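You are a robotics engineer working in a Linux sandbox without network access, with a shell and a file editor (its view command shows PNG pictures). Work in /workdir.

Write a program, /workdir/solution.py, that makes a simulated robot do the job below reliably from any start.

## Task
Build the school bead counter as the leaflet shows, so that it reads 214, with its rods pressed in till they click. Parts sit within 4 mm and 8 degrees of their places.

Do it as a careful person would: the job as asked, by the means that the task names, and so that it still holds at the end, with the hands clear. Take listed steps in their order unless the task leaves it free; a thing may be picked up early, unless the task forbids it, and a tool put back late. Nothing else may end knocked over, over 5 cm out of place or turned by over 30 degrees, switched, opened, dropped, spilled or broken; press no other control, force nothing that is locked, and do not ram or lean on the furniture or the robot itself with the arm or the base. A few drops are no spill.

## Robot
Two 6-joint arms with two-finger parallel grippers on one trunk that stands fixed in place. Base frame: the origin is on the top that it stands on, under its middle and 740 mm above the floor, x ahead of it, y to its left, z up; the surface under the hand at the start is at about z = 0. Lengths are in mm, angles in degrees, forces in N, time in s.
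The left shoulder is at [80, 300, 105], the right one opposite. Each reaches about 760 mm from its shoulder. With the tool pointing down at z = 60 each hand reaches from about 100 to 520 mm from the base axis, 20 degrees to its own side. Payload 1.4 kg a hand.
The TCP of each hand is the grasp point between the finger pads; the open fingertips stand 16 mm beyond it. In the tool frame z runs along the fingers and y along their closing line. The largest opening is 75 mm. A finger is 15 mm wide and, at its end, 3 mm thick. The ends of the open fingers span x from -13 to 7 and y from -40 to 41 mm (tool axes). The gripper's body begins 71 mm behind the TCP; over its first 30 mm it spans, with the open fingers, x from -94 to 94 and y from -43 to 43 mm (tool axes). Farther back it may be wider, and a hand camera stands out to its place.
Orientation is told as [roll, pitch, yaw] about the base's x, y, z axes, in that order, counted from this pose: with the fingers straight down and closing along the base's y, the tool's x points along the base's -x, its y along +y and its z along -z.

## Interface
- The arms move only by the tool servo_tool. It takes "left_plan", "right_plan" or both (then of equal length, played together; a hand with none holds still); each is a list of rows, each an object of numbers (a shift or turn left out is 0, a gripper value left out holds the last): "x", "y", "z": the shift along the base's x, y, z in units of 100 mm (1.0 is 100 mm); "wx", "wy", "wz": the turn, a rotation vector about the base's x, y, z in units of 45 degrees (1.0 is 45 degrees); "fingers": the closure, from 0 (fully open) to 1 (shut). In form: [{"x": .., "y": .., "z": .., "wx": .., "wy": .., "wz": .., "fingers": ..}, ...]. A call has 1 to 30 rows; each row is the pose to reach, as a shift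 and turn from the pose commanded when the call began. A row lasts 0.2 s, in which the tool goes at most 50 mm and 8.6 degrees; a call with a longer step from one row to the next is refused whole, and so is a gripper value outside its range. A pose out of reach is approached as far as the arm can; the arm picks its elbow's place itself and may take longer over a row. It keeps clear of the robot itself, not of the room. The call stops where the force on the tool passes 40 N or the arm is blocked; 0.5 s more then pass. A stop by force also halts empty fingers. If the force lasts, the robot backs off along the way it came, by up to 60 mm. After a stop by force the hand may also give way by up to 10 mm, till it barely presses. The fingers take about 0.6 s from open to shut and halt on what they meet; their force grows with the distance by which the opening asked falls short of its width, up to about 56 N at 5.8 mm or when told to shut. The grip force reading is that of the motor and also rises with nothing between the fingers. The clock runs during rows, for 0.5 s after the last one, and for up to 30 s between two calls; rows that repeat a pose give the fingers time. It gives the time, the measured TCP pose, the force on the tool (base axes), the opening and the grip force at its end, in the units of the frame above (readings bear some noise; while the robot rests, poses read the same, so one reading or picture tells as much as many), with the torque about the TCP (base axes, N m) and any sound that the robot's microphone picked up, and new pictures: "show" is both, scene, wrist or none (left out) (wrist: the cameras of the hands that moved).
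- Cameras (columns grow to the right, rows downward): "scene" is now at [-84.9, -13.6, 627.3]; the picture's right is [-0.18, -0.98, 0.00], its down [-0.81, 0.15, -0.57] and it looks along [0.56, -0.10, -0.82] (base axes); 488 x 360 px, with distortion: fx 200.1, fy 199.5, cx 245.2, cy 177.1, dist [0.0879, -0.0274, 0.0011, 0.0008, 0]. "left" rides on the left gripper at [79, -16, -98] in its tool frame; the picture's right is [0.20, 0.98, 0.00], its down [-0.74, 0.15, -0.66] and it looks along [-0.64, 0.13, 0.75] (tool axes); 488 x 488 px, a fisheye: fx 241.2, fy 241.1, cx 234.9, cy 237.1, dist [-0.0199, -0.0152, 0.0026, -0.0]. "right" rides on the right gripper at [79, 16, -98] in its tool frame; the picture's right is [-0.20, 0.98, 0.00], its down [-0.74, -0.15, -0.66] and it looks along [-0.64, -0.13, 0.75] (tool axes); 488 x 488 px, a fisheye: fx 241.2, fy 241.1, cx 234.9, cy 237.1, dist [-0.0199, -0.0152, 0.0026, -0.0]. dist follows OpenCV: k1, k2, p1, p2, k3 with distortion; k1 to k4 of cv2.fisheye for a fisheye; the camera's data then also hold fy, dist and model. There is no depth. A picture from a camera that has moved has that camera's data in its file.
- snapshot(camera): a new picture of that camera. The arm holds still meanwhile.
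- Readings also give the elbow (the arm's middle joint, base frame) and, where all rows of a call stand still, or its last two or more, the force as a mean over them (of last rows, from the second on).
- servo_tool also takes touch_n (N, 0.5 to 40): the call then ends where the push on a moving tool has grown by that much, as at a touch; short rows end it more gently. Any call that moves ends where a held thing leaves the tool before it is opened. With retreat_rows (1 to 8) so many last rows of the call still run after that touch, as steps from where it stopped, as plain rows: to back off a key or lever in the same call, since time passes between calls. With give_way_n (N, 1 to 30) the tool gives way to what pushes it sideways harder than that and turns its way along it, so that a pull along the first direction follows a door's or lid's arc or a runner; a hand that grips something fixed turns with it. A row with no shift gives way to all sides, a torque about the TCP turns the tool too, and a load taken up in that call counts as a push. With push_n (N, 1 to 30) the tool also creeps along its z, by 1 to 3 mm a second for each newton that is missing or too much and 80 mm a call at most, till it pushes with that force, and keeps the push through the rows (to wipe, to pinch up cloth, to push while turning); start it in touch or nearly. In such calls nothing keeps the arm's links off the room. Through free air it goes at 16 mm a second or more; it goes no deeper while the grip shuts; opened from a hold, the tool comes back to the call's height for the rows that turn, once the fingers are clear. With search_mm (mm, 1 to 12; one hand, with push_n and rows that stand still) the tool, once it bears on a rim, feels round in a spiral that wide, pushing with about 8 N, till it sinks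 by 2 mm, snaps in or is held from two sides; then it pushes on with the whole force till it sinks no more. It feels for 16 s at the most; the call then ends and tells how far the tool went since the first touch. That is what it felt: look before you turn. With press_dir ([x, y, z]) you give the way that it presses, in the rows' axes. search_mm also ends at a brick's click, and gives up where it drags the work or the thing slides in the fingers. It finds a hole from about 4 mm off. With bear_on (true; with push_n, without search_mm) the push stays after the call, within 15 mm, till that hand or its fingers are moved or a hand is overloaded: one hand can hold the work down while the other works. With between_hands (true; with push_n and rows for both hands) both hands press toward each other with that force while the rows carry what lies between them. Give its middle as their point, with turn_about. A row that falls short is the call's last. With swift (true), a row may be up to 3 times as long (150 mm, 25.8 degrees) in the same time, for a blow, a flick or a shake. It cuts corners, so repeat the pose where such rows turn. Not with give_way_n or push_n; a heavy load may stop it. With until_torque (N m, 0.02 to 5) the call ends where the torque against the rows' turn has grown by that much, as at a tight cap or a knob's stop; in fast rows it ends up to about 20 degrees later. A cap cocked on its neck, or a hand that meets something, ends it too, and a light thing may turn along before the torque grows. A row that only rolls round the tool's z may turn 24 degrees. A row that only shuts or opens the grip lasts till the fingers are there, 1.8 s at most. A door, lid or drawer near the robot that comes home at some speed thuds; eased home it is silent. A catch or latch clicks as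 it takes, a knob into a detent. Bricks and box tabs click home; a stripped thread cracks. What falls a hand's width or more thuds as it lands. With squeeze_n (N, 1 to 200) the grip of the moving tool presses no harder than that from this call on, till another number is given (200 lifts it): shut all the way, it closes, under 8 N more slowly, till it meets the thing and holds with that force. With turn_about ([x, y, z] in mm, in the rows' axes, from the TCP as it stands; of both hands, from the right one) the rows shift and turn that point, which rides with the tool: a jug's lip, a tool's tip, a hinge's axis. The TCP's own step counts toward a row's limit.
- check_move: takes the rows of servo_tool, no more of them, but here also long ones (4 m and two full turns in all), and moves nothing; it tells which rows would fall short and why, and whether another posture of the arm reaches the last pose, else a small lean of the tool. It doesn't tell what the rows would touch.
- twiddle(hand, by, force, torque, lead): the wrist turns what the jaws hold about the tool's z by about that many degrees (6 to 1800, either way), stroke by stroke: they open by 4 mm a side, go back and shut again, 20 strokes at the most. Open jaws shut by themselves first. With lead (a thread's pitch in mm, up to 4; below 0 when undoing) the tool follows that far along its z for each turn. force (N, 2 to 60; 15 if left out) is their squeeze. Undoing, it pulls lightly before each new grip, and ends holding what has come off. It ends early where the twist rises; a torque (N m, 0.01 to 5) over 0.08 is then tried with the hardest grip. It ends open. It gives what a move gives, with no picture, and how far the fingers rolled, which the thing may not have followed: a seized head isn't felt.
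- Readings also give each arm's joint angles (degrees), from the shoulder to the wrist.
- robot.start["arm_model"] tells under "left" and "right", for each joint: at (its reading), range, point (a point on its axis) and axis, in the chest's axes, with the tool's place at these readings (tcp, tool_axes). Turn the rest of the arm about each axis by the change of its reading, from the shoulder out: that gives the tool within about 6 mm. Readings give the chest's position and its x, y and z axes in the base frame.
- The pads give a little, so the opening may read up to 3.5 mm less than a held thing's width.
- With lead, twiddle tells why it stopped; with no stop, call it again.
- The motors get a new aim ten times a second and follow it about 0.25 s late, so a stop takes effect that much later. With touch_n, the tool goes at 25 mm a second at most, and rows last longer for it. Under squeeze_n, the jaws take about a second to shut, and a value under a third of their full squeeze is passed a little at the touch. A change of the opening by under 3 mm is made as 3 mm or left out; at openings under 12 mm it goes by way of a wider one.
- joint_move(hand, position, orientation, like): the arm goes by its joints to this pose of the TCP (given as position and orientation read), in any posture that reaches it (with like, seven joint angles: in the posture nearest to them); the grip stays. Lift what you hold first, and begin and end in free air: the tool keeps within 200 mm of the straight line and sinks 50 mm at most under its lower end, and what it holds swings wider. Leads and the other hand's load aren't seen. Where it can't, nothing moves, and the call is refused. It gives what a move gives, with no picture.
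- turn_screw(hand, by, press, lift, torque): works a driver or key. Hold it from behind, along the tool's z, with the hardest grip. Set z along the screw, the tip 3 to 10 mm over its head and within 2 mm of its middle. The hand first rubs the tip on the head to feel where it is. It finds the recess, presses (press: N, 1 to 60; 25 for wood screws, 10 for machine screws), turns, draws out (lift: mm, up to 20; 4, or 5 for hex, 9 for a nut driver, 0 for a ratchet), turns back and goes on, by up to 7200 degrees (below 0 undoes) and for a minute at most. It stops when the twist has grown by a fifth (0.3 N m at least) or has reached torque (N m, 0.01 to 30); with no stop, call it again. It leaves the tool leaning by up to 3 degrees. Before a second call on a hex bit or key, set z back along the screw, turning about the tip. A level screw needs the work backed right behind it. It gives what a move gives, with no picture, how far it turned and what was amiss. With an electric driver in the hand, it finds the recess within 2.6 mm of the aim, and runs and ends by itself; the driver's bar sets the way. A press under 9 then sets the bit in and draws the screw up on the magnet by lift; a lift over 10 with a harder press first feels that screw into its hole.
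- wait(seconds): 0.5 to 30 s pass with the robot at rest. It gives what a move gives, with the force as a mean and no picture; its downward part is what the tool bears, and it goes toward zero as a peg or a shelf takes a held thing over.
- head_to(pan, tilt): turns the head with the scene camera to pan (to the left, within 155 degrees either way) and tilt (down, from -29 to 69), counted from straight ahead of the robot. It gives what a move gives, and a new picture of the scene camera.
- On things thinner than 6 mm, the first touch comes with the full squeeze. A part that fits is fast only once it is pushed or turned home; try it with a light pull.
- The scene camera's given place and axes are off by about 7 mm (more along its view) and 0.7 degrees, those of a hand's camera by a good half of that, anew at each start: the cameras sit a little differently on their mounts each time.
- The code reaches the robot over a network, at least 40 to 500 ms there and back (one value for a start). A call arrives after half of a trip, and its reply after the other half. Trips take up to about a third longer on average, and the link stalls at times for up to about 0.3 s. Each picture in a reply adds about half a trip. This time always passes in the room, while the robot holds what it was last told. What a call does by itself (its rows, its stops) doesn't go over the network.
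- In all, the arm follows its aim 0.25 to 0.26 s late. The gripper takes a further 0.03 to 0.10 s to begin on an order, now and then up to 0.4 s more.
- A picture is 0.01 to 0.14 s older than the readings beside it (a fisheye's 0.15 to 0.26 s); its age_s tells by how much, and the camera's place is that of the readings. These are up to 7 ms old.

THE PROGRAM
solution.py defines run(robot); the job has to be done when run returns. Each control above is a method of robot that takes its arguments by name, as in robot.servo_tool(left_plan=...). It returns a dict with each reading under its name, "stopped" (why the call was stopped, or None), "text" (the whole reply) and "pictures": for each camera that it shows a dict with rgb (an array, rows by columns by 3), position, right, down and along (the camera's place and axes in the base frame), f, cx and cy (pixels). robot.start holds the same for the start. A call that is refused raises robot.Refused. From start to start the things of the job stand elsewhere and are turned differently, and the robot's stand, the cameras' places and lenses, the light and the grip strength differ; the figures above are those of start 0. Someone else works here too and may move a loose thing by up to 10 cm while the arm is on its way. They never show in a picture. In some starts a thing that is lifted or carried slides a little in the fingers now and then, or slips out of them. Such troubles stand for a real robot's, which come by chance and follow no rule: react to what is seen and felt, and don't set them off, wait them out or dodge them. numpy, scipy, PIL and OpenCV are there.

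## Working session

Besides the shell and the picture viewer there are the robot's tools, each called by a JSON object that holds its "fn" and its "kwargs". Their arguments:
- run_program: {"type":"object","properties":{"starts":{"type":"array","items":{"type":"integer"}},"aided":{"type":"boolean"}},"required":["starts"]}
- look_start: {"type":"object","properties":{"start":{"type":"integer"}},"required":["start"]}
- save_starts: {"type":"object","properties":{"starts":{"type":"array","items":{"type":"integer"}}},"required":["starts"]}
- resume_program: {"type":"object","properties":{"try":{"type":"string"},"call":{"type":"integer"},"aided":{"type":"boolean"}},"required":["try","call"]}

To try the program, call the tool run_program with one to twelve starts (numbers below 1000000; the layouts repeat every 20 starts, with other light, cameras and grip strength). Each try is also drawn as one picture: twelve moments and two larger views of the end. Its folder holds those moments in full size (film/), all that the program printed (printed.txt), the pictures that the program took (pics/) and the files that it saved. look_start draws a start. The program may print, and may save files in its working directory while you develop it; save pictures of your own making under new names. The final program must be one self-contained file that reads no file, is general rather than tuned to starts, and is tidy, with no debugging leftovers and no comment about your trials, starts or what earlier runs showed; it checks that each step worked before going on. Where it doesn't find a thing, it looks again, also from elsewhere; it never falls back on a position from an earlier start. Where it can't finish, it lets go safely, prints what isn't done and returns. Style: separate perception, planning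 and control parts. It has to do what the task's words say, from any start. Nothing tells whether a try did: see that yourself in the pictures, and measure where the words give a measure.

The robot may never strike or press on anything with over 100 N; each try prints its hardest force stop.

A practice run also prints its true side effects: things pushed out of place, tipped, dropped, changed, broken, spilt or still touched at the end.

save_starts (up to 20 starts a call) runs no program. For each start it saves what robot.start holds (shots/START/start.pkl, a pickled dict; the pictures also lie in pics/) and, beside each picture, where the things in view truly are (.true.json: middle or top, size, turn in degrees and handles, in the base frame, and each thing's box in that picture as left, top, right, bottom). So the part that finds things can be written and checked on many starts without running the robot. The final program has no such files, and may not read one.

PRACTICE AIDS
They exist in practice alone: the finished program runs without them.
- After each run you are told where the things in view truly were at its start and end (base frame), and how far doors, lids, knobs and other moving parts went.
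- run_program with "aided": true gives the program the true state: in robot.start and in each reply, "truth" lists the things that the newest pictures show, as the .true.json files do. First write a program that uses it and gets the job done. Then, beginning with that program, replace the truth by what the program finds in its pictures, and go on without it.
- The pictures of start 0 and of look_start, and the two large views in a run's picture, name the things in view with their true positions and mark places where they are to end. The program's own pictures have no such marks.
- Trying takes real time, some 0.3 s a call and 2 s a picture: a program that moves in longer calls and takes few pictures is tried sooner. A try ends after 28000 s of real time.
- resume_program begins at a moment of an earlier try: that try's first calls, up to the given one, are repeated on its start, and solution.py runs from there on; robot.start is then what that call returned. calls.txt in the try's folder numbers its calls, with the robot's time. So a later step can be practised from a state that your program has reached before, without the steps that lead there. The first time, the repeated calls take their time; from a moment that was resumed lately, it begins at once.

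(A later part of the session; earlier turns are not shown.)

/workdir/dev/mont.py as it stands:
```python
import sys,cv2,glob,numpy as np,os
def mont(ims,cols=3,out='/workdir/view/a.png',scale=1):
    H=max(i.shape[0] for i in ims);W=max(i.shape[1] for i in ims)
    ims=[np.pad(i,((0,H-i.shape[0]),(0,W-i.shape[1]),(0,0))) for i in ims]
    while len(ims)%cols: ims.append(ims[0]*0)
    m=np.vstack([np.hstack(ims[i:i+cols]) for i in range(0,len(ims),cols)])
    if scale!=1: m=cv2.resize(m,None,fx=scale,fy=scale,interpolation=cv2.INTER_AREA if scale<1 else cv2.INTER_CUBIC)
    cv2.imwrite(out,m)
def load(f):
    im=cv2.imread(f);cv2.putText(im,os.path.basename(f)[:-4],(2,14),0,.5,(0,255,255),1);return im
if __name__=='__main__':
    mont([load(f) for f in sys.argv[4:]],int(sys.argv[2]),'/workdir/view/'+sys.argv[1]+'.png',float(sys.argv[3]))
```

```bash
cd /workdir; cat src/50_control.py
```

```text
# ======================================================================================
# Control
# ======================================================================================

class Setback(Exception):
    """A step didn't work, and may be tried again."""


def reading_of(reply, side):
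    roll, pitch, yaw = reply[side + "_orientation"]
    return frame(reply[side + "_position"], rotation(EZ * yaw) @ rotation(EY * pitch) @ rotation(EX * roll) @ TOOL_DOWN)


def rows_between(start, poses):
    """The rows of a plan that leads from start through the poses."""
    rows, last = [], np.zeros(3)
    for pose in poses:
        turn = turn_of(pose[:3, :3] @ start[:3, :3].T)
        last = min(turn, turn - 360 * unit(turn), key=lambda option: np.linalg.norm(option - last))
        change = np.r_[(pose[:3, 3] - start[:3, 3]) / 100, last / 45]
        rows.append(dict(zip(("x", "y", "z", "wx", "wy", "wz"), change.tolist())))
    return rows


class Hand:
    """Moves one arm to true poses, and keeps its model in step with the readings.

    aim is the reading that was last asked for. In free air it is set to the present reading before
    each move, which takes out sag; in touch it is kept, so that the strain of the soft arm is known.
    """
    MOUNT_SIGMA = [3.3, 2.5, 3.3, 0.4, 0.4, 0.4]
    STIFFNESS = np.array([1.5, 1.5, 1.45, 0.4, 0.4, 0.4])
    MOST_ROWS = 22
    MOST_LAG = 24.0
    MOST_STRAIN = 16.0

    def __init__(self, robot, belief, side):
        start = robot.start
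        self.robot, self.side = robot, side
        self.aim = reading_of(start, side)
        self.arm = Arm(belief, side, np.add(start["chest position"], start["arm_model"][side]["point"][0]), self.aim)
        self.arm.opening = start[side + "_grip_width"]
        self.mount = inverse(self.aim) @ picture_pose(start["pictures"][side])
        self.camera = Camera(belief, self.mount, self.MOUNT_SIGMA, self.arm)
        self.fingers = Fingers(belief, self.arm)
        fit_parts(View(start["pictures"][side], self.camera, self.fingers), [self.fingers])
        self.sounds, self.leaning = "", False

    def view(self):
        picture = self.robot.snapshot(camera=self.side)["pictures"][self.side]
        self.arm.moved_to(picture_pose(picture) @ inverse(self.mount))
        return View(picture, self.camera, self.fingers)

    def clears_robot(self, readings):
        """Whether the arm could go through these readings without meeting the robot itself."""
        reply = self.robot.check_move(**{self.side + "_plan": rows_between(self.arm.reading, readings)})
        return "would meet" not in reply["text"]

    def _play(self, readings, stride=38.0, opening=None):
        """Asks for these readings in turn, in rows no longer than stride."""
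        steps = []
        for a, b in zip([self.aim] + readings, readings):
            distance, angle = gap_between(a, b)
            count = int(max(1, np.ceil(distance / stride), np.ceil(angle / 7.5)))
            steps += [between(a, b, (i + 1) / count) for i in range(count)]
        grip = {} if opening is None else {"fingers": 1 - opening / WIDEST}
        for first in range(0, len(steps), self.MOST_ROWS):
            batch = steps[first:first + self.MOST_ROWS]
            reply = self.robot.servo_tool(**{self.side + "_plan": [{**row, **grip} for row in rows_between(self.aim, batch)]})
            self.arm.moved_to(reading_of(reply, self.side))
            self.arm.opening = reply[self.side + "_grip_width"]
            self.sounds += reply.get("heard") or ""
            self.leaning = "leant on" in reply["text"]
            self.aim = self.arm.reading if reply["stopped"] or "out of reach" in reply["text"] else batch[-1]
            if reply["stopped"]:
                raise Setback(f"the {self.side} arm was stopped: {reply['stopped']}")

    def follow(self, poses, stride=38.0, opening=None):
        """Goes through free air."""
        self.aim = self.arm.reading
        self._play([self.arm.reading_for(pose) for pose in poses], stride, opening)
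        if gap_between(poses[-1], self.arm.pose())[0] > self.MOST_LAG:
            raise Setback(f"the {self.side} arm is held up")

    def settle(self, pose, tolerance, point=(0, 0, 0)):
        """Goes through free air till a point of the tool's frame is within tolerance of its place, or nearly."""
        strain = np.zeros(3)
        for tries_left in range(7, -1, -1):
            now = self.arm.pose()
            miss, angle = apply(pose, point) - apply(now, point), gap_between(now, pose)[1]
            excess = np.linalg.norm(miss * [1, 1, 0.6]) - tolerance
            if (excess < 0 and angle < 1.0) or (excess < 2.5 and not tries_left):
                self.aim = self.arm.reading
                return
            self.follow([pose if angle > 0.6 else shifted(now, miss)], 12.0)
            strain += self.aim[:3, 3] - self.arm.reading[:3, 3]
            if self.leaning or np.linalg.norm(strain) > self.MOST_STRAIN:
                break
        self.aim = shifted(self.arm.reading, strain)
        raise Setback(f"the {self.side} hand doesn't get to its place")

    def push(self, pose, stride, force=0.0):
        """Goes on in touch; with force, asks each joint for as much more as it yields when pressing down so hard."""
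        joints = self.arm.joints_for(pose)
        tool, points, axes = self.arm.kinematics.chain(joints)
        torques = np.sum(axes * np.cross(tool[:3, 3] - points, -force * EZ), 1) / 1000
        self._play([self.arm.kinematics.chain(joints + torques / self.STIFFNESS)[0]] * 2, stride)

    def relax(self):
        """Takes back the strain of a push."""
        self._play([self.arm.reading] * 2, 10.0)

    def set_fingers(self, opening):
        self._play([self.aim], opening=opening)

    def spans(self, part):
        """Whether the fingers stand as far apart as the part is wide."""
        return -4.0 < self.arm.opening - 2 * part.half[1] < 0.3


class Worker:
    """The skills of the two hands: looking, travelling, picking up and mating."""
    HEAD_SIGMA = [8.0, 8.0, 8.0, 0.9, 0.9, 0.9]
    NUDGES = [(0, 0), (0, 0), (2, 0), (-2, 0), (0, 2), (0, -2), (4, 0), (-4, 0)]
    LEEWAYS = (10.0, 3.0)
    MOST_CHECKS = 100

    def __init__(self, robot):
        self.robot, belief = robot, Belief()
        self.hands = [Hand(robot, belief, side) for side in ("right", "left")]
        self.head = Camera(belief, picture_pose(robot.start["pictures"]["scene"]), self.HEAD_SIGMA)
        self.scene = Scene(belief)
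        self.planner = Planner(self.scene, [hand.arm for hand in self.hands])
        self.busy, self.goal, self.mated = self.hands[0], None, None

    # ---- Travelling

    def engage(self, arm):
        """Returns the hand of this arm, once the other one has made way."""
        if arm is not self.busy.arm:
            self.park(self.busy)
            self.busy = next(hand for hand in self.hands if hand.arm is arm)
        return self.busy

    def rise(self, hand):
        column = self.planner.column(hand.arm, hand.arm.pose())
        if column[-1][2, 3] > column[0][2, 3] + 6:
            hand.follow(column[1:])

    def travel(self, hand, pose, short=0.0, opening=None):
        """Goes up, across at cruising height, and down to short above a pose."""
        self.engage(hand.arm)
        self.rise(hand)
        self.goal, column = pose, self.planner.column(hand.arm, pose)
        legs = self.planner.cruise(hand.arm, hand.arm.pose(), column[-1])
        if legs is None:
            raise Setback(f"the {hand.side} arm has no clear way")
        hand.follow([step for leg in legs for step in leg + leg[-1:]], 45.0, opening)
        descent = [step for step in column[-2::-1] if step[2, 3] >= pose[2, 3] + short]
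        if descent:
            hand.follow(descent)

    def park(self, hand):
        self.busy = hand
        if gap_between(hand.arm.pose(), self.planner.home(hand.arm))[0] > 30:
            self.travel(hand, self.planner.home(hand.arm))

    def first_in_reach(self, options, leeways=LEEWAYS):
        """The best of these grips or stances that keeps clear of the robot itself by one of the leeways, or None."""
        options = sorted(options, key=lambda option: -option.score)[:self.MOST_CHECKS]
        for leeway, option in itertools.product(leeways, options):
            hand = self.engage(option.arm)
            if hand.clears_robot(self.planner.trial_route(option.arm, option.pose(-option.depth), leeway)):
                return option
        return None

    def recover(self):
        """After a setback, frees the working hand, draws it up round the robot's body, and finds what has fallen.

        A part that is in its seat is let go rather than pulled at.
        """
        hand = self.busy
        if self.goal is not None:
            self.planner.failed_at.append((hand.arm, self.goal))
        self.goal = None
        if self.mated:
            self.let_go(hand, self.mated)
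        hand.relax()
        self._has_lost_load(hand)
        for column in self.planner.ways_up(hand.arm):
            if hand.clears_robot([hand.arm.reading_for(pose) for pose in column]):
                hand.follow(column)
                break
        for part in self.scene.parts:
            if part.fell:
                self.need(part)

    def heard(self, sound):
        return any(sound in hand.sounds for hand in self.hands)

    # ---- Looking

    def head_view(self):
        return View(self.robot.snapshot(camera="scene")["pictures"]["scene"], self.head)

    def _has_lost_load(self, hand):
        part = hand.arm.load
        if part is None or hand.spans(part):
            return False
        self.scene.dropped(part)
        return True

    def check_load(self, hand):
        part = hand.arm.load
        if self._has_lost_load(hand):
            raise Setback(f"the {part.name} has slipped out of the fingers")

    def look(self, hand, *wanted, around=None):
        """Takes a picture with a hand's camera; returns whether it confirms all the wanted parts."""
        self.check_load(hand)
        confirmed = self.scene.observe(hand.view(), wanted, around)
        return all(part in confirmed for part in wanted)

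    def go_to_lookout(self, hands, target, facing=None):
        """Brings the one of these hands that has the best view over a target; returns it, or None."""
        options = [(score + 3 * (hand is self.busy), hand, pose)
                   for hand in hands for score, pose in self.planner.lookouts(hand.arm, target, facing)]
        if not options:
            return None
        _, hand, pose = max(options, key=lambda option: option[0])
        self.travel(hand, pose)
        self.planner.looked_from.append((hand.arm, pose))
        return hand

    def inspect(self, part, target, facing=None):
        """Looks for a part around a target, from a lookout that hasn't been used yet if possible."""
        hand = self.go_to_lookout(self.hands, target, facing)
        return hand is not None and self.look(hand, part, around=target)

    def locate(self, part):
        """Searches for a lost part: with the head's camera, at its last place, and then all over the table."""
        self.scene.overview(self.head_view())
        near = part.position() if part.known else self.busy.arm.pose()[:3, 3]
        return any(self.inspect(part, target) for target in [near, near - 90 * EX] * part.known + self.planner.search_points(near))

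    def need(self, part):
        """Finds a part if it is lost; a long one that has fallen is also looked at broadside, to learn how it lies."""
        if part.lost and self.locate(part) and part.fell and part.spine.any() and part.parent is None:
            side = unit(np.cross(part.pose()[:3, :3] @ part.spine, EZ))
            self.inspect(part, part.position(), -np.sign(side[0]) * side)
        if part.lost:
            raise Setback(f"the {part.name} isn't to be found")

    def confirm(self, part):
        """Whether a part shows where it has just been left, from here or else from other sides."""
        return self.look(self.busy, part) or any(self.inspect(part, part.position()) for _ in range(3))

    def calibrate(self, hand, target):
        """Lets a hand's camera learn from the base and the beads how its arm truly stands."""
        for _ in range(3):
            view = self.go_to_lookout([hand], target) and hand.view()
            if view and self.scene.calibrate(view):
                self.scene.observe(view)
                return
        raise Setback(f"the {hand.side} camera doesn't recognise the parts")

    def _still_holds(self, hand, anchor, option, planned):
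        """Looks at the part that a grip or stance refers to; returns whether that is still about as planned."""
        self.look(hand, anchor)
        if anchor.lost:
            raise Setback(f"the {anchor.name} isn't where it was")
        distance, angle = gap_between(planned, option.pose())
        return distance < 15 and angle < 5

    # ---- Picking up and putting down

    def _choose_grip(self, parts, seat):
        """A grip on one of the parts that brings it to the seat, or else a grip or drag that takes it to a better place."""
        if all(part.root().lost for part in parts):
            self.need(parts[0].root())
        parts = sorted((part for part in parts if not part.root().lost),
                       key=lambda part: (part.lost, np.linalg.norm(part.position() - seat.pose()[:3, 3])))
        offers = (lambda part: self.planner.grips(part, [seat]),
                  lambda part: self.planner.grips(part, self.planner.relay_places(part, seat)),
                  self.planner.drags)
        for leeway, offer, part in itertools.product(self.LEEWAYS, offers, parts):
            grip = self.first_in_reach(offer(part), [leeway])
            if grip:
                return grip
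        for part in parts:
            part.root().lost = True
        raise Setback(f"there is no way to grip the {parts[0].name}")

    def _reach_for(self, grip):
        """Brings the fingers to a part in steps, looking before each; returns the hand."""
        hand, part, planned = self.engage(grip.arm), grip.part, grip.pose()
        self.travel(hand, planned, 60.0 if isinstance(part, Rod) else 45.0, grip.opening)
        for gap, tolerance in ((18.0, 2.0), (0.0, 1.0)):
            if not self._still_holds(hand, part.root(), grip, planned):
                raise Setback(f"the {part.name} lies otherwise than planned")
            hand.settle(grip.pose(gap), tolerance)
        return hand

    def pick(self, grip):
        hand, part = self._reach_for(grip), grip.part
        hand.set_fingers(0.0)
        if not hand.spans(part):
            hand.set_fingers(grip.opening)
            self.scene.dropped(part)
            raise Setback(f"the fingers have missed the {part.name}")
        self.scene.grasped(hand.arm, part)

    def drag(self, drag):
        hand, bead, start = self._reach_for(drag), drag.part, drag.pose(-drag.PRESS)
        for share in np.linspace(0, 1, int(np.linalg.norm(drag.way) / 20) + 2):
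            hand.push(shifted(start, share * drag.way), 5.0, 2.0)
        hand.relax()
        self.scene.set_down(bead, bead.position() + drag.way)
        self.rise(hand)
        self.confirm(bead)

    def let_go(self, hand, seat):
        """Opens the fingers on a part that is at its seat, and draws the hand up."""
        hand.relax()
        hand.set_fingers(hand.arm.load.OPENINGS[-1])
        self.scene.released(hand.arm, seat)
        self.mated = None
        if seat.retreat:
            hand.follow([hand.arm.pose() @ frame(-seat.retreat * EZ)], 10.0)
        self.rise(hand)

    def put_down(self, hand, places):
        """Leaves the held part at the first of these resting places that it can be brought to."""
        part = hand.arm.load
        stance = next(filter(None, (self.first_in_reach(self.planner.stances(hand.arm, place)) for place in places)), None)
        if stance is None:
            raise Setback(f"there is no way to put the {part.name} down")
        self.travel(hand, stance.pose(), 35.0)
        if stance.depth:
            self.mate(hand, stance)
        else:
            self.look(hand)
            hand.settle(stance.pose(3.0), 1.5)
        hand.push(stance.pose(-stance.depth - 2.0), 3.0)
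        self.let_go(hand, stance.seat)
        if not part.lost:
            self.look(hand, part)

    def take(self, parts, seat):
        """Gets one of the parts into a hand; returns that hand."""
        for _ in range(4):
            for hand in self.hands:
                if hand.arm.load in parts:
                    return hand
            grip = self._choose_grip(parts, seat)
            (self.drag if isinstance(grip, Drag) else self.pick)(grip)
        raise Setback(f"the {parts[0].name} can't be got at")

    def bring(self, parts, seat):
        """Brings one of the parts high over the seat, with a change of grip on the way if need be; returns the stance."""
        for _ in range(5):
            hand = self.take(parts, seat)
            stance = self.first_in_reach(self.planner.stances(hand.arm, seat))
            if stance is None:
                self.put_down(hand, self.planner.relay_places(hand.arm.load, seat))
                continue
            planned = stance.pose()
            self.travel(hand, planned, CRUISE)
            if self._still_holds(hand, self.scene.base, stance, planned):
                return stance
        raise Setback(f"there is no way to bring the {parts[0].name} to its place")

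    # ---- Mating

    def _line_up(self, hand, stance, planned):
        """Comes down in steps till a picture shows the part just over its seat."""
        for gap in (18.0, 5.0, 5.0, 5.0):
            hand.settle(stance.pose(gap), 2.0 if gap > 5 else 1.5, stance.end())
            if not self._still_holds(hand, stance.seat.body.root(), stance, planned):
                raise Setback(f"the {stance.part.name} or its seat has shifted")
            if gap_between(hand.arm.pose(), stance.pose(5.0))[0] < 3.5:
                break

    def mate(self, hand, stance):
        """Starts the held part into its seat, and feels that it goes in."""
        part, seat, planned = stance.part, stance.seat, stance.pose()
        for nudge in self.NUDGES:
            self._line_up(hand, stance, planned)
            nudge = rotation(EZ * bearing(-stance.pose()[:3, 0])) @ [*nudge, 0.0]
            hand.settle(shifted(stance.pose(3.0), nudge), 0.6, stance.end())
            hand.push(shifted(stance.pose(-part.PROBE), nudge), 4.0)
            self.check_load(hand)
            if -seat.gap(part) > part.ENTERED:
                self.scene.entered(part, seat)
                self.mated = seat
                return
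            self.scene.missed(part, seat)
            hand.push(shifted(stance.pose(8.0), nudge), 6.0)
        raise Setback(f"the {part.name} doesn't go in")

    def regrip(self, part, seat):
        """Grips a part that stands loose in its seat; returns the stance that the hand then has."""
        hand = self.take([part], seat)
        self.mated = seat
        return Stance(hand.arm, seat, flat_frame(np.zeros(3), part.heading() - bearing(seat.pose()[:3, 0])), 0.0)

    def press(self, hand, stance):
        """Pushes the held rod home, harder each time till it clicks; easing off in between lets it straighten."""
        for force in (17.0, 25.0, 33.0):
            with contextlib.suppress(Setback):
                hand.push(stance.pose(-stance.depth), 6.0, force)
            if not self.heard("snap"):
                hand.relax()
            if self.heard("snap"):
                return
```

```bash
cd /workdir; cat runs/018_start63/printed.txt | head -30; awk -F'[][ ]' '$2>=385 && $2<=430' runs/018_start63/trace.txt | cut -c1-260
```

```text
[401] setting the rail on: the rail lies otherwise than planned
[413] setting the rail on: the rail lies otherwise than planned
[450] The bead counter is built and reads 214.
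calls 454 pics 78 cpu 105
[388 535s] push 0 rest [ 0.8 -0.2 -2.4] F [ 0.4 -1.4  0. ] w 32.5
[388 535s] entered [ -0.7   0.2 -17.4]
[389 536s] push 0 rest [ 1.2 -0.2 -1.7] F [-0.3 -0.1  0.7] w 32.5
[393 540s] look B99/r85/r91/r93/R99/R99/Y99/G99/G99 bt99 rt75/H99 RL97 | G [185.7 -36.9  75.5] e[12.7  8.1 -0.5] seat [-0.1 -0.   0.   0.  -0.   0. ]
[393 540s] == setting the rail on
[396 549s] chosen Grip r [ 211. -238.   25.] L28 d50 m25 73.1 [10.0] rejected 0
[396 549s] PICK rail r [ 211. -238.   25.] L28 d50 m25 o 50
[399 556s] look B98/r89/r89/R81/R99/Y99 rt97/H99 RL!34 RL99 | RL [ 204.8 -262.7   13. ] e[-2.2 35.3  0. ]
[401 558s] look B97/r99/r90/R91/R99/Y91 rt93/H96 RL!16 RL!62 RL88 | RL [ 221.9 -272.8   13. ] e[14.9 25.2  0. ]
[401 558s] PRINT setting the rail on: the rail lies otherwise than planned
[405 564s] chosen Grip r [ 216. -292.   26.] L20 d-110 m7 65.9 [10.0] rejected 0
[405 564s] PICK rail r [ 216. -292.   26.] L20 d-110 m7 o 50
[410 579s] look rt89/H99 RL!30 RL96 | RL [ 218.6 -286.9   13. ] e[11.6 11.1  0. ]
[413 582s] look rt92/H99 RL97 | RL [ 217.3 -288.9   13. ] e[10.3  9.1  0. ]
[413 582s] PRINT setting the rail on: the rail lies otherwise than planned
[417 587s] chosen Grip r [ 216. -293.   26.] L20 d71 m29 67.3 [10.0] rejected 0
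[417 587s] PICK rail r [ 216. -293.   26.] L20 d71 m29 o 50
[422 603s] look B97/r89/R77/R99/Y90 rt89/H92 RL97 | RL [ 216.8 -288.6   13. ] e[9.8 9.4 0. ]
[424 606s] look B91/R75/R94/Y72 rt89/H99 RL96 | RL [ 216.8 -288.4   13. ] e[9.8 9.6 0. ]
[427 610s] grasped 25.4 [-0.6  0.  12.7] [-19.5  -0.  -53.9]
[428 610s] chosen Stance r [239. -41. 181.] L20 d-59 m11 13.9 None rejected 0
```

```bash
cd /workdir; grep -n "RL" runs/018_start63/trace.txt | cut -c1-200 | head -20; ls runs/018_start63 | tr '\n' ' ' | cut -c1-1500; python3 dev/mont.py a 2 1.0 runs/018_start63/o399.jpg runs/018_start63/o401.jpg runs/018_start63/o410.jpg runs/018_start63/o413.jpg
```

```text
11:[9 23s] overview [('B', [247.0, -42.0]), ('bt', [223.0, 203.0]), ('rt', [238.0, -282.0]), ('RL', [206.0, -262.0]), ('R', [127.0, 223.0]), ('R', [195.0, 155.0]), ('Y', [195.0, 203.0]), ('G', [202.0,
13:[11 35s] look B99 rt90 H!12/rt90/r!24/r!28/r!32 H90/rt89/r80/r81/r85 H90/rt89/r80/r81/r85 RL89 | rt [ 235.6 -276.7    6.5] e[11.6  6.3 -8.5]
16:[15 42s] look B99 rt91/H97/r81/r78/r90 RL92 G98 | rt [ 234.7 -276.8    6.5] e[10.7  6.2 -8.5]
17:[18 45s] look B99 rt95/H97/r86/r83/r94 RL90 G95 G99 | rt [ 234.5 -276.4    6.5] e[10.5  6.6 -8.5]
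20:[25 54s] look r*99/t99/t99 B99 bt99 rt91/H99 RL99 R99 R99 Y96 G99 G99 G99 | B [244.8 -41.2  15. ] e[10.8  5.8  0. ] | r [182.4 -42.2 159. ] e[12.4  6.8  0. ] held [ 0.1  0.1  0.6 -0.1 -0.1  0. ]
21:[27 57s] look r*99/t99/t99 B99 bt99 rt99/H99 RL97 R99 R98 Y95 G99 G98 G94 | B [245. -41.  15.] e[11.  6.  0.] | r [183.8 -38.4 122.2] e[11.8  6.6  0.2] held [ 0.4  0.1  0.5 -0.1  0.1  0. ]
22:[29 60s] look r*99/t99/t99 B99 bt99 rt99/H99 RL99 R99 R99 Y98 G99 G99 G99 | B [245.4 -41.1  15. ] e[11.4  5.9  0. ] | r [185.  -37.8 110. ] e[12.   7.2 -0. ] held [ 0.5  0.1  0.6 -0.   0.1  0. ]
27:[40 73s] look B99/r94 bt98 rt99/H99 RL99 R99 R98 Y96 G99 G99 G99 | B [245.5 -41.1  15. ] e[11.5  5.9  0. ]
31:[44 80s] look B99 rt97/H99/r88/r85 RL90 | rt [ 235.1 -275.7    6.5] e[11.1  7.3 -8.5]
32:[46 82s] look B99 rt94/H98/r83/r83 RL82 | rt [ 235.1 -274.8    6.5] e[11.1  8.2 -8.5]
35:[52 91s] look r*99/t99/t99 B99/r85 bt99 rt99 RL93 R99 R96 Y89 G99 G94 G96 | B [245.4 -40.1  15. ] e[11.4  6.9  0. ] | r [242.7 -43.  162.9] e[12.7  8.  -1.1] held [ 0.1  0.   0.2  0.  -0.  -0. ]
46:[70 115s] look B99 rt98/H99/r82 RL94 | rt [ 234.5 -274.8    6.5] e[10.5  8.2 -8.5]
47:[72 118s] look rt98/H97/r85 RL87 | rt [ 234.9 -274.2    6.5] e[10.9  8.8 -8.5]
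122:[270 370s] look G*99 B99/r89/r94/r94/R99/R99/Y99 bt98 rt99 RL99 G99 G99 | B [245.4 -39.5  15. ] e[11.4  7.5  0. ] | G [184.6 -37.  194.8] e[12.6  8.   0.8] held [ 0.3  0.1  0.3  0.  -0.2 -0. ]
123:[272 372s] look G*99 B99/r88/r95/r94/R99/R99/Y98 bt98 rt99 RL88 G99 G99 | B [245.3 -39.6  15. ] e[11.3  7.4  0. ] | G [185.8 -38.6 184.7] e[12.8  7.4  0.7] held [ 0.4  0.1  0.3 -0.1 -0.1  0. ]
124:[275 375s] look G*99 B99/r79/r95/r92/R99/R99/Y99 bt98 rt99 RL94 G99 G99 | B [245.3 -39.7  15. ] e[11.3  7.3  0. ] | G [186.6 -38.1 171.7] e[12.6  7.9  0.7] held [ 0.4  0.1  0.3 -0.1 -0.2  0. ]
128:[284 386s] look B99/r81/r95/r94/R99/R99/Y99/G99 bt99 rt99 RL99 G99 G99 | G [185.3 -37.2  36.4] e[12.3  7.8 -0.6] seat [ 0.1  0.3 -0.1 -0.   0.   0. ]
136:[302 414s] look G*99 B99/r88/r96/r94/R99/R99/Y99/G99 bt99 RL99 G99 | B [245.6 -39.2  15. ] e[11.6  7.8  0. ] | G [186.1 -35.4 195.5] e[13.1  8.6  0.5] held [ 0.5  0.  -0.1  0.1 -0.4 -0. ]
137:[304 416s] look G*98 B99/r88/r98/r95/R99/R99/Y99/G99 bt99 rt99/H99 RL99 G99 | B [245.6 -39.2  15. ] e[11.6  7.8  0. ] | G [183.9 -40.  183.5] e[12.9  8.   0.5] held [ 0.5  0.1 -0.2  0.1 -0.4 -0. ]
138:[306 418s] look G*98 B99/r80/r96/r94/R99/R96/Y99/G99 bt99 rt99 RL99 G99 | B [245.5 -39.   15. ] e[11.5  8.   0. ] | G [184.3 -37.7 173.1] e[12.3  8.3  0.1] held [ 0.6  0.  -0.3  0.1 -0.4 -0. ]
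calls.txt events.pkl film film.png log.pkl o000.jpg o004.jpg o008.jpg o009.jpg o011.jpg o015.jpg o018.jpg o025.jpg o027.jpg o029.jpg o040.jpg o044.jpg o046.jpg o052.jpg o056.jpg o058.jpg o066.jpg o070.jpg o072.jpg o079.jpg o082.jpg o085.jpg o098.jpg o102.jpg o105.jpg o112.jpg o114.jpg o116.jpg o129.jpg o179.jpg o181.jpg o196.jpg o201.jpg o204.jpg o212.jpg o214.jpg o216.jpg o229.jpg o233.jpg o235.jpg o243.jpg o245.jpg o247.jpg o257.jpg o261.jpg o263.jpg o270.jpg o272.jpg o275.jpg o284.jpg o288.jpg o294.jpg o302.jpg o304.jpg o306.jpg o313.jpg o326.jpg o328.jpg o338.jpg o341.jpg o343.jpg o354.jpg o367.jpg o369.jpg o377.jpg o379.jpg o382.jpg o393.jpg o399.jpg o401.jpg o410.jpg o413.jpg o422.jpg o424.jpg o432.jpg o435.jpg o437.jpg o450.jpg pics printed.txt solution.py trace.txt 
```

View /workdir/view/a.png

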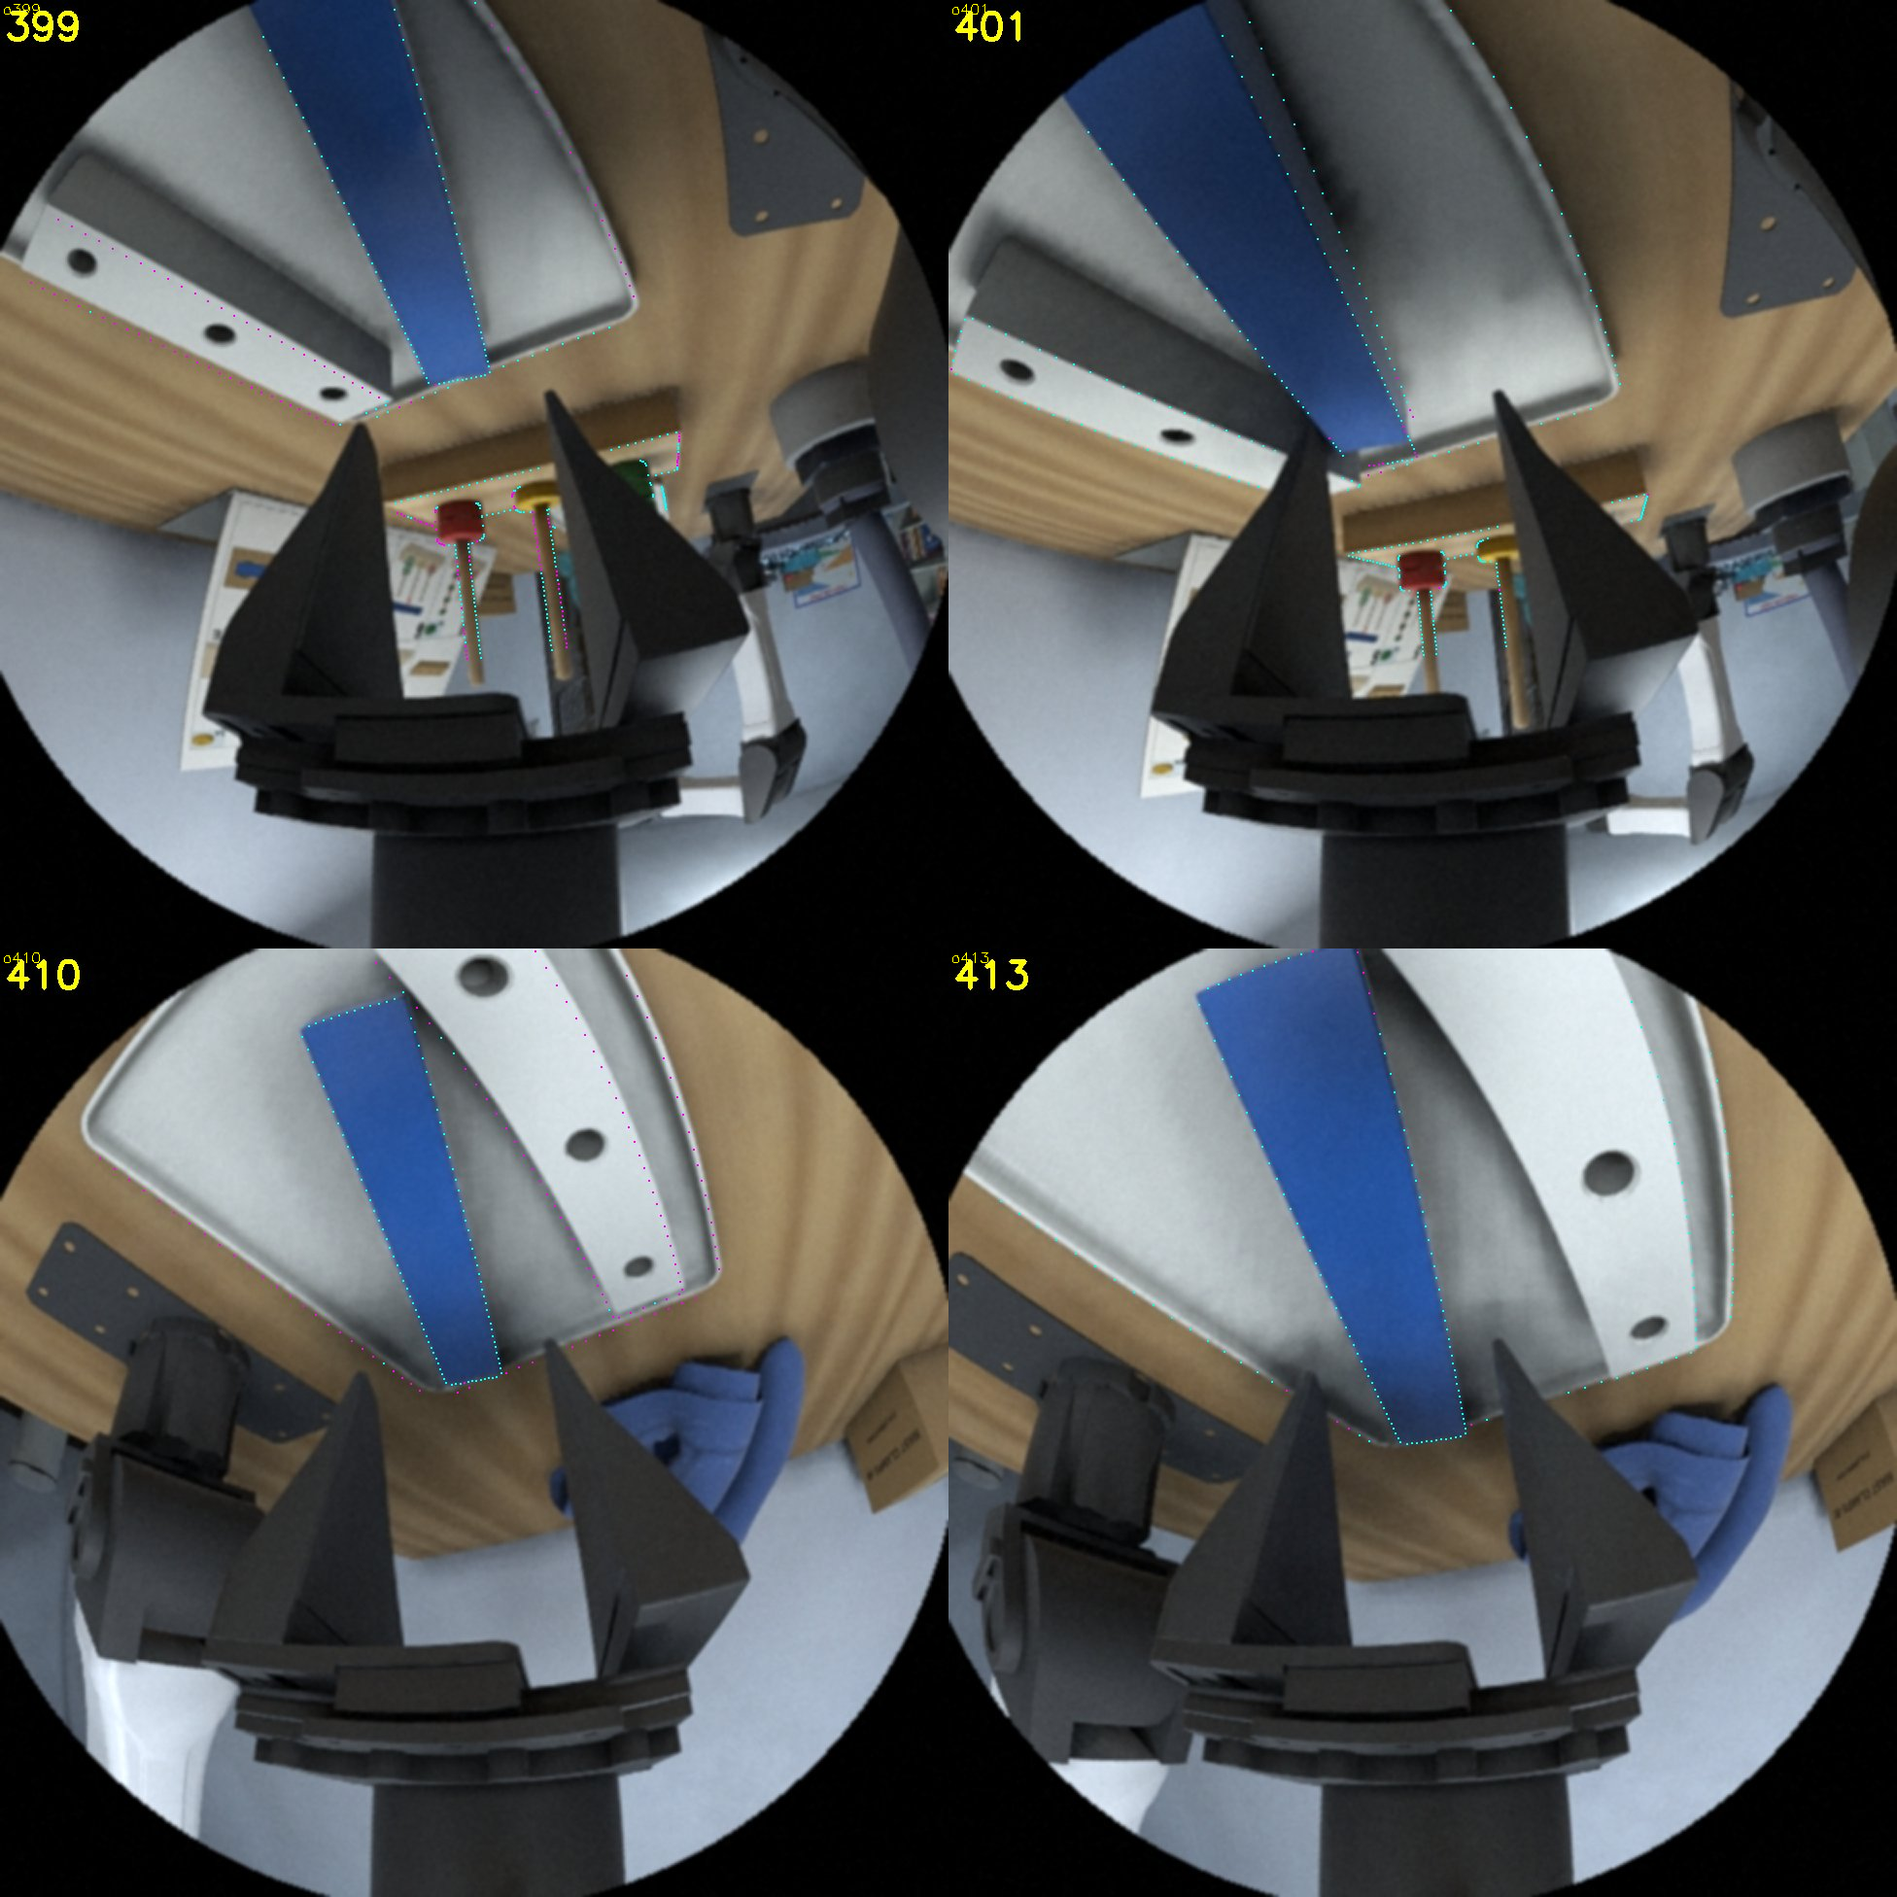

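```bash
cd /workdir; cat src/35_scene.py
```

```text
class Scene:
    """Keeps track of the parts: fits them anew in each view, and searches for those that aren't in their place."""
    DRIFT = np.array([0.3, 0.3, 0.0, 0.0, 0.0, 0.15])
    NUDGE = np.array([6.0, 6.0, 0.0, 0.0, 0.0, 3.0])
    ANYWHERE = np.array([40.0, 40.0, 0.0, 0.0, 0.0, 8.0])
    PROPPED = np.array([4.0, 4.0, 4.0, 6.0, 7.0, 0.0])
    SWAY = np.array([0.0, 0.0, 0.0, 0.08, 0.08, 0.0])
    SIGHT = 480.0
    GIVE = 0.8

    def __init__(self, belief):
        self.belief = belief
        self.table, self.base, self.rail = Body(belief), Base(belief), Rail(belief)
        self.bead_tray, self.rod_tray = Tray(belief, "bead tray", 215, 130), Tray(belief, "rod tray", 210, 155)
        self.holder = Holder(belief, self.rod_tray)
        self.rods = [Rod(belief, self.holder) for _ in range(3)]
        self.beads = [Bead(belief, colour) for colour, count in COLUMNS for _ in range(count)]
        self.parts = [self.base, self.bead_tray, self.rod_tray, self.holder, self.rail] + self.rods + self.beads
        self.heaps, self.hems = [], []

    # ---- What is known

    def obstacles(self, *left_out):
        """The solids of all that stands on the table."""
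        standing = [part for part in self.parts if part.known and not part.is_held()]
        return self.heaps + [solid for part in standing if part not in left_out for solid in part.solids()]

    def screens(self, part):
        """The solids that may hide a part, and those against which its edges don't show."""
        others = [other for other in self.parts if other is not part and other.known and not other.root().lost]
        alike = [other for other in others if isinstance(other, Bead) and other.colour == part.colour]
        return tuple([solid for other in group for solid in other.solids()] for group in (others, alike))

    def floor(self, point):
        """The height at which a small thing rests at this point."""
        for part, height in ((self.base, 2 * Base.half[2]), (self.bead_tray, Tray.FLOOR), (self.rod_tray, Tray.FLOOR)):
            if part.known and part.covers(point):
                return height
        return 0.0

    def loose_beads(self, colour):
        return [bead for bead in self.beads if bead.colour == colour and bead.parent is not self.base]

    # ---- What the hands have done and felt

    @staticmethod
    def _free(part):
        if part.is_held():
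            part.parent.load = None
        elif part.parent is not None:
            part.parent.detach(part)

    def grasped(self, arm, part):
        """The arm has shut its fingers on the part, which lines the part up with the pads."""
        local = inverse(arm.pose()) @ part.pose()
        point = np.clip(inverse(local)[:3, 3], -part.spine, part.spine)
        if isinstance(part, Rod) and local[0, 2] + local[2, 2] > 0:
            local, point = local @ END_OVER_END, -point
        up = unit(local[:3, 2] * [1, 0, 1])
        across = EY if part.is_round else EY * np.sign(local[1, 1])
        axes = np.column_stack([np.cross(across, up), across, up])
        sigma = part.HELD_SIGMA + part.fell * np.array([0.0, 0.0, 0.0, 0.0, 1.5, 0.0])
        self._free(part)
        part.place(frame(apply(local, point) * [1, 0, 1] - axes @ point, axes), sigma, arm, point)
        arm.load, part.fell = part, False

    def _felt(self, part, seat, axes, expected):
        """The held part lies at this distance from its seat along each of the axes."""
        miss = expected - axes @ (part.underside() + part.half[2] * EZ - seat.pose()[:3, 3])
        jacobian = axes @ motions(part.twists() - seat.body.twists(), part.underside())
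        self.belief.correct(self.belief.save(), jacobian, miss, np.full(len(axes), 0.7 ** -2))

    def _swayed(self, seat):
        """The rods have some play in their holes: those that were touched may lean anew."""
        for rod in seat.rods():
            rod.place(rod.origin, rod.SEATED_SIGMA, self.base, rod.pivot)

    def missed(self, part, seat):
        """The held part bears on the rim of its seat."""
        self._felt(part, seat, EZ[None], -self.GIVE)
        self._swayed(seat)

    def entered(self, part, seat):
        self._felt(part, seat, np.array([EX, EY]), 0.0)

    def released(self, arm, seat):
        """The arm has let go of its part at a seat."""
        part = arm.load
        if seat.body is self.table:
            self.set_down(part, part.position())
            part.lost = part.fell = bool(part.roll)
            return
        host = self.base if isinstance(seat.body, Rod) else seat.body
        self._free(part)
        self._swayed(seat)
        host.attach(part, seat.hole)
        host.root().loosen(self.NUDGE / 4)

    def _resting_pose(self, part, point, heading):
        floor = self.floor(point) if isinstance(part, (Bead, Rod, Rail)) else 0.0
        return flat_frame([*point[:2], floor + abs(apply(part.LYING, part.half)[2])], heading) @ part.LYING

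    def set_down(self, part, point):
        """The part is neither held nor in the counter, but rests at about this point."""
        self._free(part)
        part.place(self._resting_pose(part, point, part.heading()), np.zeros(6))
        part.stir(self.NUDGE / 3)

    def dropped(self, part):
        """The part has gone from where it was, and may lie in any way."""
        self.set_down(part, part.position())
        part.lost = part.fell = True

    # ---- Pictures of the head's camera

    def overview(self, view):
        """Takes rough places for the lost parts from a view of the whole table."""
        self._search_beads(view, WORK_LOW, WORK_HIGH)
        for part in (self.base, self.bead_tray, self.rod_tray, self.rail):
            if part.lost and part.parent is None:
                self._search(view, part, WORK_LOW, WORK_HIGH)

    def first_overview(self, view):
        """Finds the base, the beads with their tray, and the heaps of cloth."""
        self.heaps = [Solid(frame(point), [0.7 * radius, 0.7 * radius, min(125.0, 2.5 * radius)], True)
                      for point, radius in find_cloth(view, 30.0, 25.0)]
        self._search(view, self.base, WORK_LOW, WORK_HIGH)
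        spots = [point for colour, count in COLUMNS for point in find_beads(view, colour)[:count]]
        if spots:
            self._search(view, self.bead_tray, *self._region(np.median(spots, 0)))
        self._search_beads(view, WORK_LOW, WORK_HIGH)

    def note_hems(self, view):
        """Notes how far the cloth spreads over the table."""
        self.hems = [Solid(frame(point), [radius, radius, 25.0], True) for point, radius in find_cloth(view, 5.0, 17.0)]

    # ---- Pictures of the hands' cameras

    def calibrate(self, view):
        """Lines up a hand's camera with the holes and beads; returns whether enough of them matched."""
        marks = [(bead.colour, bead, np.zeros(3)) for bead in self.beads if not bead.lost]
        spots = [(colour, view.project(point)) for colour, _ in COLUMNS for point in find_beads(view, colour)]
        if not self.base.lost:
            marks += [("hole", self.base, self.base.mouth(hole) - 1.4 * EZ) for hole in range(3)]
            spots += [("hole", view.project(point)) for point in find_holes(view, self.base.position())]
        return len(marks) > 2 and match_marks(view, marks, spots) > 2

    def anchor(self, arm):
        """Ties the frame of all poses to an arm: pictures can't tell a shift or turn of everything together."""
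        self.belief.freeze(np.r_[arm.shift[:2], arm.offset[0]])

    def observe(self, view, wanted=(), around=None):
        """Fits the parts in sight and searches for lost ones, around a point or their last place.

        Returns the parts that the view confirms.
        """
        confirmed, load, roots = [], view.camera.parent.load, [part.root() for part in wanted]
        if load:
            self._track_held(view, load)
        for rod in filter(None, self.base.rods):
            rod.loosen(self.SWAY)
        for part in self.parts:
            if part.parent is not None:
                continue
            in_sight = part in roots or np.linalg.norm(part.position() - view.eye()) < self.SIGHT
            found = self._track(view, part) if in_sight and part.known and not (part.fell and part.lost) else None
            if found is not None:
                part.lost = not found
            sought = part in roots or (found == [] and part in (self.base, self.rod_tray, self.bead_tray))
            if part.lost and sought:
                found = self._search(view, part, *self._region(part.position() if around is None else around))
            confirmed += found or []
            if found and part is self.rod_tray and not self.holder.known:
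                confirmed += self._find_holder(view)
        confirmed += self._search_beads(view, *self._region(view.eye(), self.SIGHT))
        if self.rail in confirmed and self.rail.fell and self.rail.parent is None:
            self.rail.roll = read_sockets(view, self.rail, self.screens(self.rail)[0])
        if self.base in confirmed and not any(self.base.stacks):
            self.base.sense = np.clip(self.base.sense + read_labels(view, self.base, self.screens(self.base)[0]), -9, 9)
        return confirmed

    def _fit(self, view, part):
        """Fits a part with what it carries; returns those whose outlines lie on edges, or None where too little shows."""
        carried = [other for other in self.parts if other.known and other is not part and other.root() is part]
        supports = fit_parts(view, [part] + carried, self.screens)
        if not supports:
            return None
        found = [other for other, support in supports.items() if support >= other.least_support]
        return found if part in found else []

    def _track(self, view, part):
        """Fits a part as lying where it lay, or else as having been nudged."""
        arm, position = view.camera.parent, part.position()
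        if not part.fell and abs(self._resting_pose(part, position, 0.0)[2, 3] - position[2]) > 1:
            self.set_down(part, position)
        for sigma, slack in ((self.DRIFT, 0.0), (self.NUDGE + part.fell * self.PROPPED / 2, 3.0)):
            saved = self.belief.save()
            part.stir(sigma)
            self.belief.loosen(arm.slack, slack * arm.SLACK_SIGMA)
            found = self._fit(view, part)
            if found:
                return found
            self.belief.restore(saved)
            if found is None:
                break
        return found

    def _track_held(self, view, part):
        """Fits a held part as it last sat, or else as having slid and turned between the pads."""
        def support():
            supports = fit_parts(view, [part, *part.features], lambda shape: self.screens(part))
            return min((supports[shape] for shape in part.features or [part] if shape in supports), default=0.0)

        part.loosen(0.3 * part.HELD_SIGMA)
        saved = self.belief.save()
        steady = support()
        if steady + part.slide_gain < 0.95:
            fitted = self.belief.save()
            self.belief.restore(saved)
            part.loosen(part.SLIDE_SIGMA)
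            if support() <= max(steady + part.slide_gain, 0.6):
                self.belief.restore(fitted)

    # ---- Searching

    @staticmethod
    def _region(middle, reach=140.0):
        return np.clip(middle[:2] - reach, WORK_LOW, WORK_HIGH - 50), np.clip(middle[:2] + reach, WORK_LOW + 50, WORK_HIGH)

    def _lay(self, view, part, spots, roll=0, slope=0):
        """Guesses that a part rests in this posture with its marks in line with the spots."""
        if part.known and (spots[-1] - spots[0]) @ part.pose()[:3, 0] < 0:
            spots = spots[::-1]
        part.roll = roll
        pose, foot = self._resting_pose(part, spots.mean(0), bearing(spots[-1] - spots[0])), part.marks()[0 if slope > 0 else -1]
        part.place(pose @ frame(foot, rotation(-slope * EY)) @ frame(-foot), bool(slope) * self.PROPPED, pivot=foot)
        part.stir(self.ANYWHERE)
        pin(view, part, spots)

    @contextlib.contextmanager
    def _supposing(self, part, guess):
        """Follows a guess at a lost part's place, and takes it back unless the part has stopped being lost."""
        saved, earlier = self.belief.save(), dict(vars(part))
        guess()
        part.lost = True
        yield
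        if part.lost:
            self._free(part)
            self.belief.restore(saved)
            vars(part).update(earlier)

    def _adopt(self, view, part, guess):
        """Keeps a guess if the view confirms it, and returns what it confirms. The head's camera gives mere hints."""
        with self._supposing(part, guess):
            part.lost = False
            found = [part] if view.fingers is None else self._fit(view, part)
            part.lost = not found
        part.known |= bool(found)
        part.lost |= part.fell and view.fingers is None
        return found

    def _best_guess(self, view, part, guesses):
        """The one of these guesses at a fallen part, each with its handicap, that the view supports well, as a list."""
        best, best_support = [], part.least_support
        for guess, handicap in guesses:
            with self._supposing(part, guess):
                support = fit_parts(view, [part], self.screens).get(part, 0.0) - handicap
                support -= 0.015 * max(0.0, np.abs(part.pose()[2, :3]) @ part.half - part.position()[2])
            if support > best_support:
                best, best_support = [guess], support
        return best

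    def _try_places(self, view, part, places):
        """Tries a lost part at these sets of spots, a fallen one also in each posture and in the holes that it fits."""
        guesses = [functools.partial(self._lay, view, part, spots) for spots in places]
        if part.fell and view.fingers is not None:
            seated = [(functools.partial(host.attach, part, hole, *perch), 0.12) for host in (self.holder, self.base)
                      if host.known for hole in host.holes_for(part) for perch in host.perches_for(part, hole)]
            lying = [(functools.partial(guess, roll, slope), handicap) for guess in guesses for roll, slope, handicap in part.POSTURES]
            guesses = self._best_guess(view, part, seated + lying)
        return next(filter(None, (self._adopt(view, part, guess) for guess in guesses)), [])

    def _search(self, view, part, low, high):
        """Searches a region for the base, a tray, the rail or a rod; returns what is found."""
        if isinstance(part, Bead):
            return self._try_places(view, part, [])
        if isinstance(part, Rod):
            wooden = [other for other in [self.base] + self.rods if not other.lost]
            return self._try_places(view, part, find_rods(view, low, high, [other.solids()[0] for other in wooden]))
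        others = [other for other in (self.base, self.bead_tray, self.rod_tray) if other is not part and not other.lost]
        top = 2 * part.half[2] + (Tray.FLOOR if part is self.rail else 0.0)
        rectangles = find_rectangles(view, part.half, top, part.colour or "wood", low, high, 3.0)[:3]
        places = [point + np.outer([-1, 1], part.half[0] * direction(heading)) for score, point, heading in rectangles
                  if score > 0.25 and (part is self.rail or not any(other.covers(point, 30) for other in others))]
        bare = [spots for spots in places if all(cloth.distance(np.linspace(*spots, 9)).min() > 0 for cloth in self.heaps + self.hems)]
        return self._try_places(view, part, bare)

    def _search_beads(self, view, low, high):
        """Gives each lost bead a place of its colour that no other bead has; returns those beads."""
        found = []
        for colour, _ in COLUMNS:
            lost = [bead for bead in self.loose_beads(colour) if bead.lost and bead.parent is None]
            taken = [solid for part in self.beads + [self.base] if not part.lost for solid in part.solids()]
            for point in find_beads(view, colour, low, high, taken) if lost else []:
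                bead = min(lost, key=lambda bead: np.linalg.norm(bead.position() - point), default=None)
                if bead and self._try_places(view, bead, [point[None]]):
                    lost.remove(bead)
                    found.append(bead)
        return found

    def _find_holder(self, view):
        """Finds on which side of their tray the rods stand; returns them with their holder."""
        def fit(side):
            self.rod_tray.loosen(self.NUDGE)
            self.holder.place(frame([0, side * Holder.OFF_MIDDLE, Tray.FLOOR + Holder.half[2] - self.rod_tray.half[2]]),
                              [0.3, 0.3, 0.3, 0.0, 0.0, 0.1], self.rod_tray)
            for hole, rod in enumerate(self.rods):
                self.holder.attach(rod, hole)
            return fit_parts(view, [self.holder, self.rod_tray] + self.rods, self.screens).get(self.holder, 0.0)

        saved, supports = self.belief.save(), {}
        for side in (1, -1):
            supports[side] = fit(side)
            self.belief.restore(saved)
        side = max(supports, key=supports.get)
        if supports[side] < max(0.6, supports[-side] + 0.15):
            return []
        fit(side)
        for part in [self.holder] + self.rods:
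            part.known, part.lost = True, False
        return [self.holder] + self.rods
```

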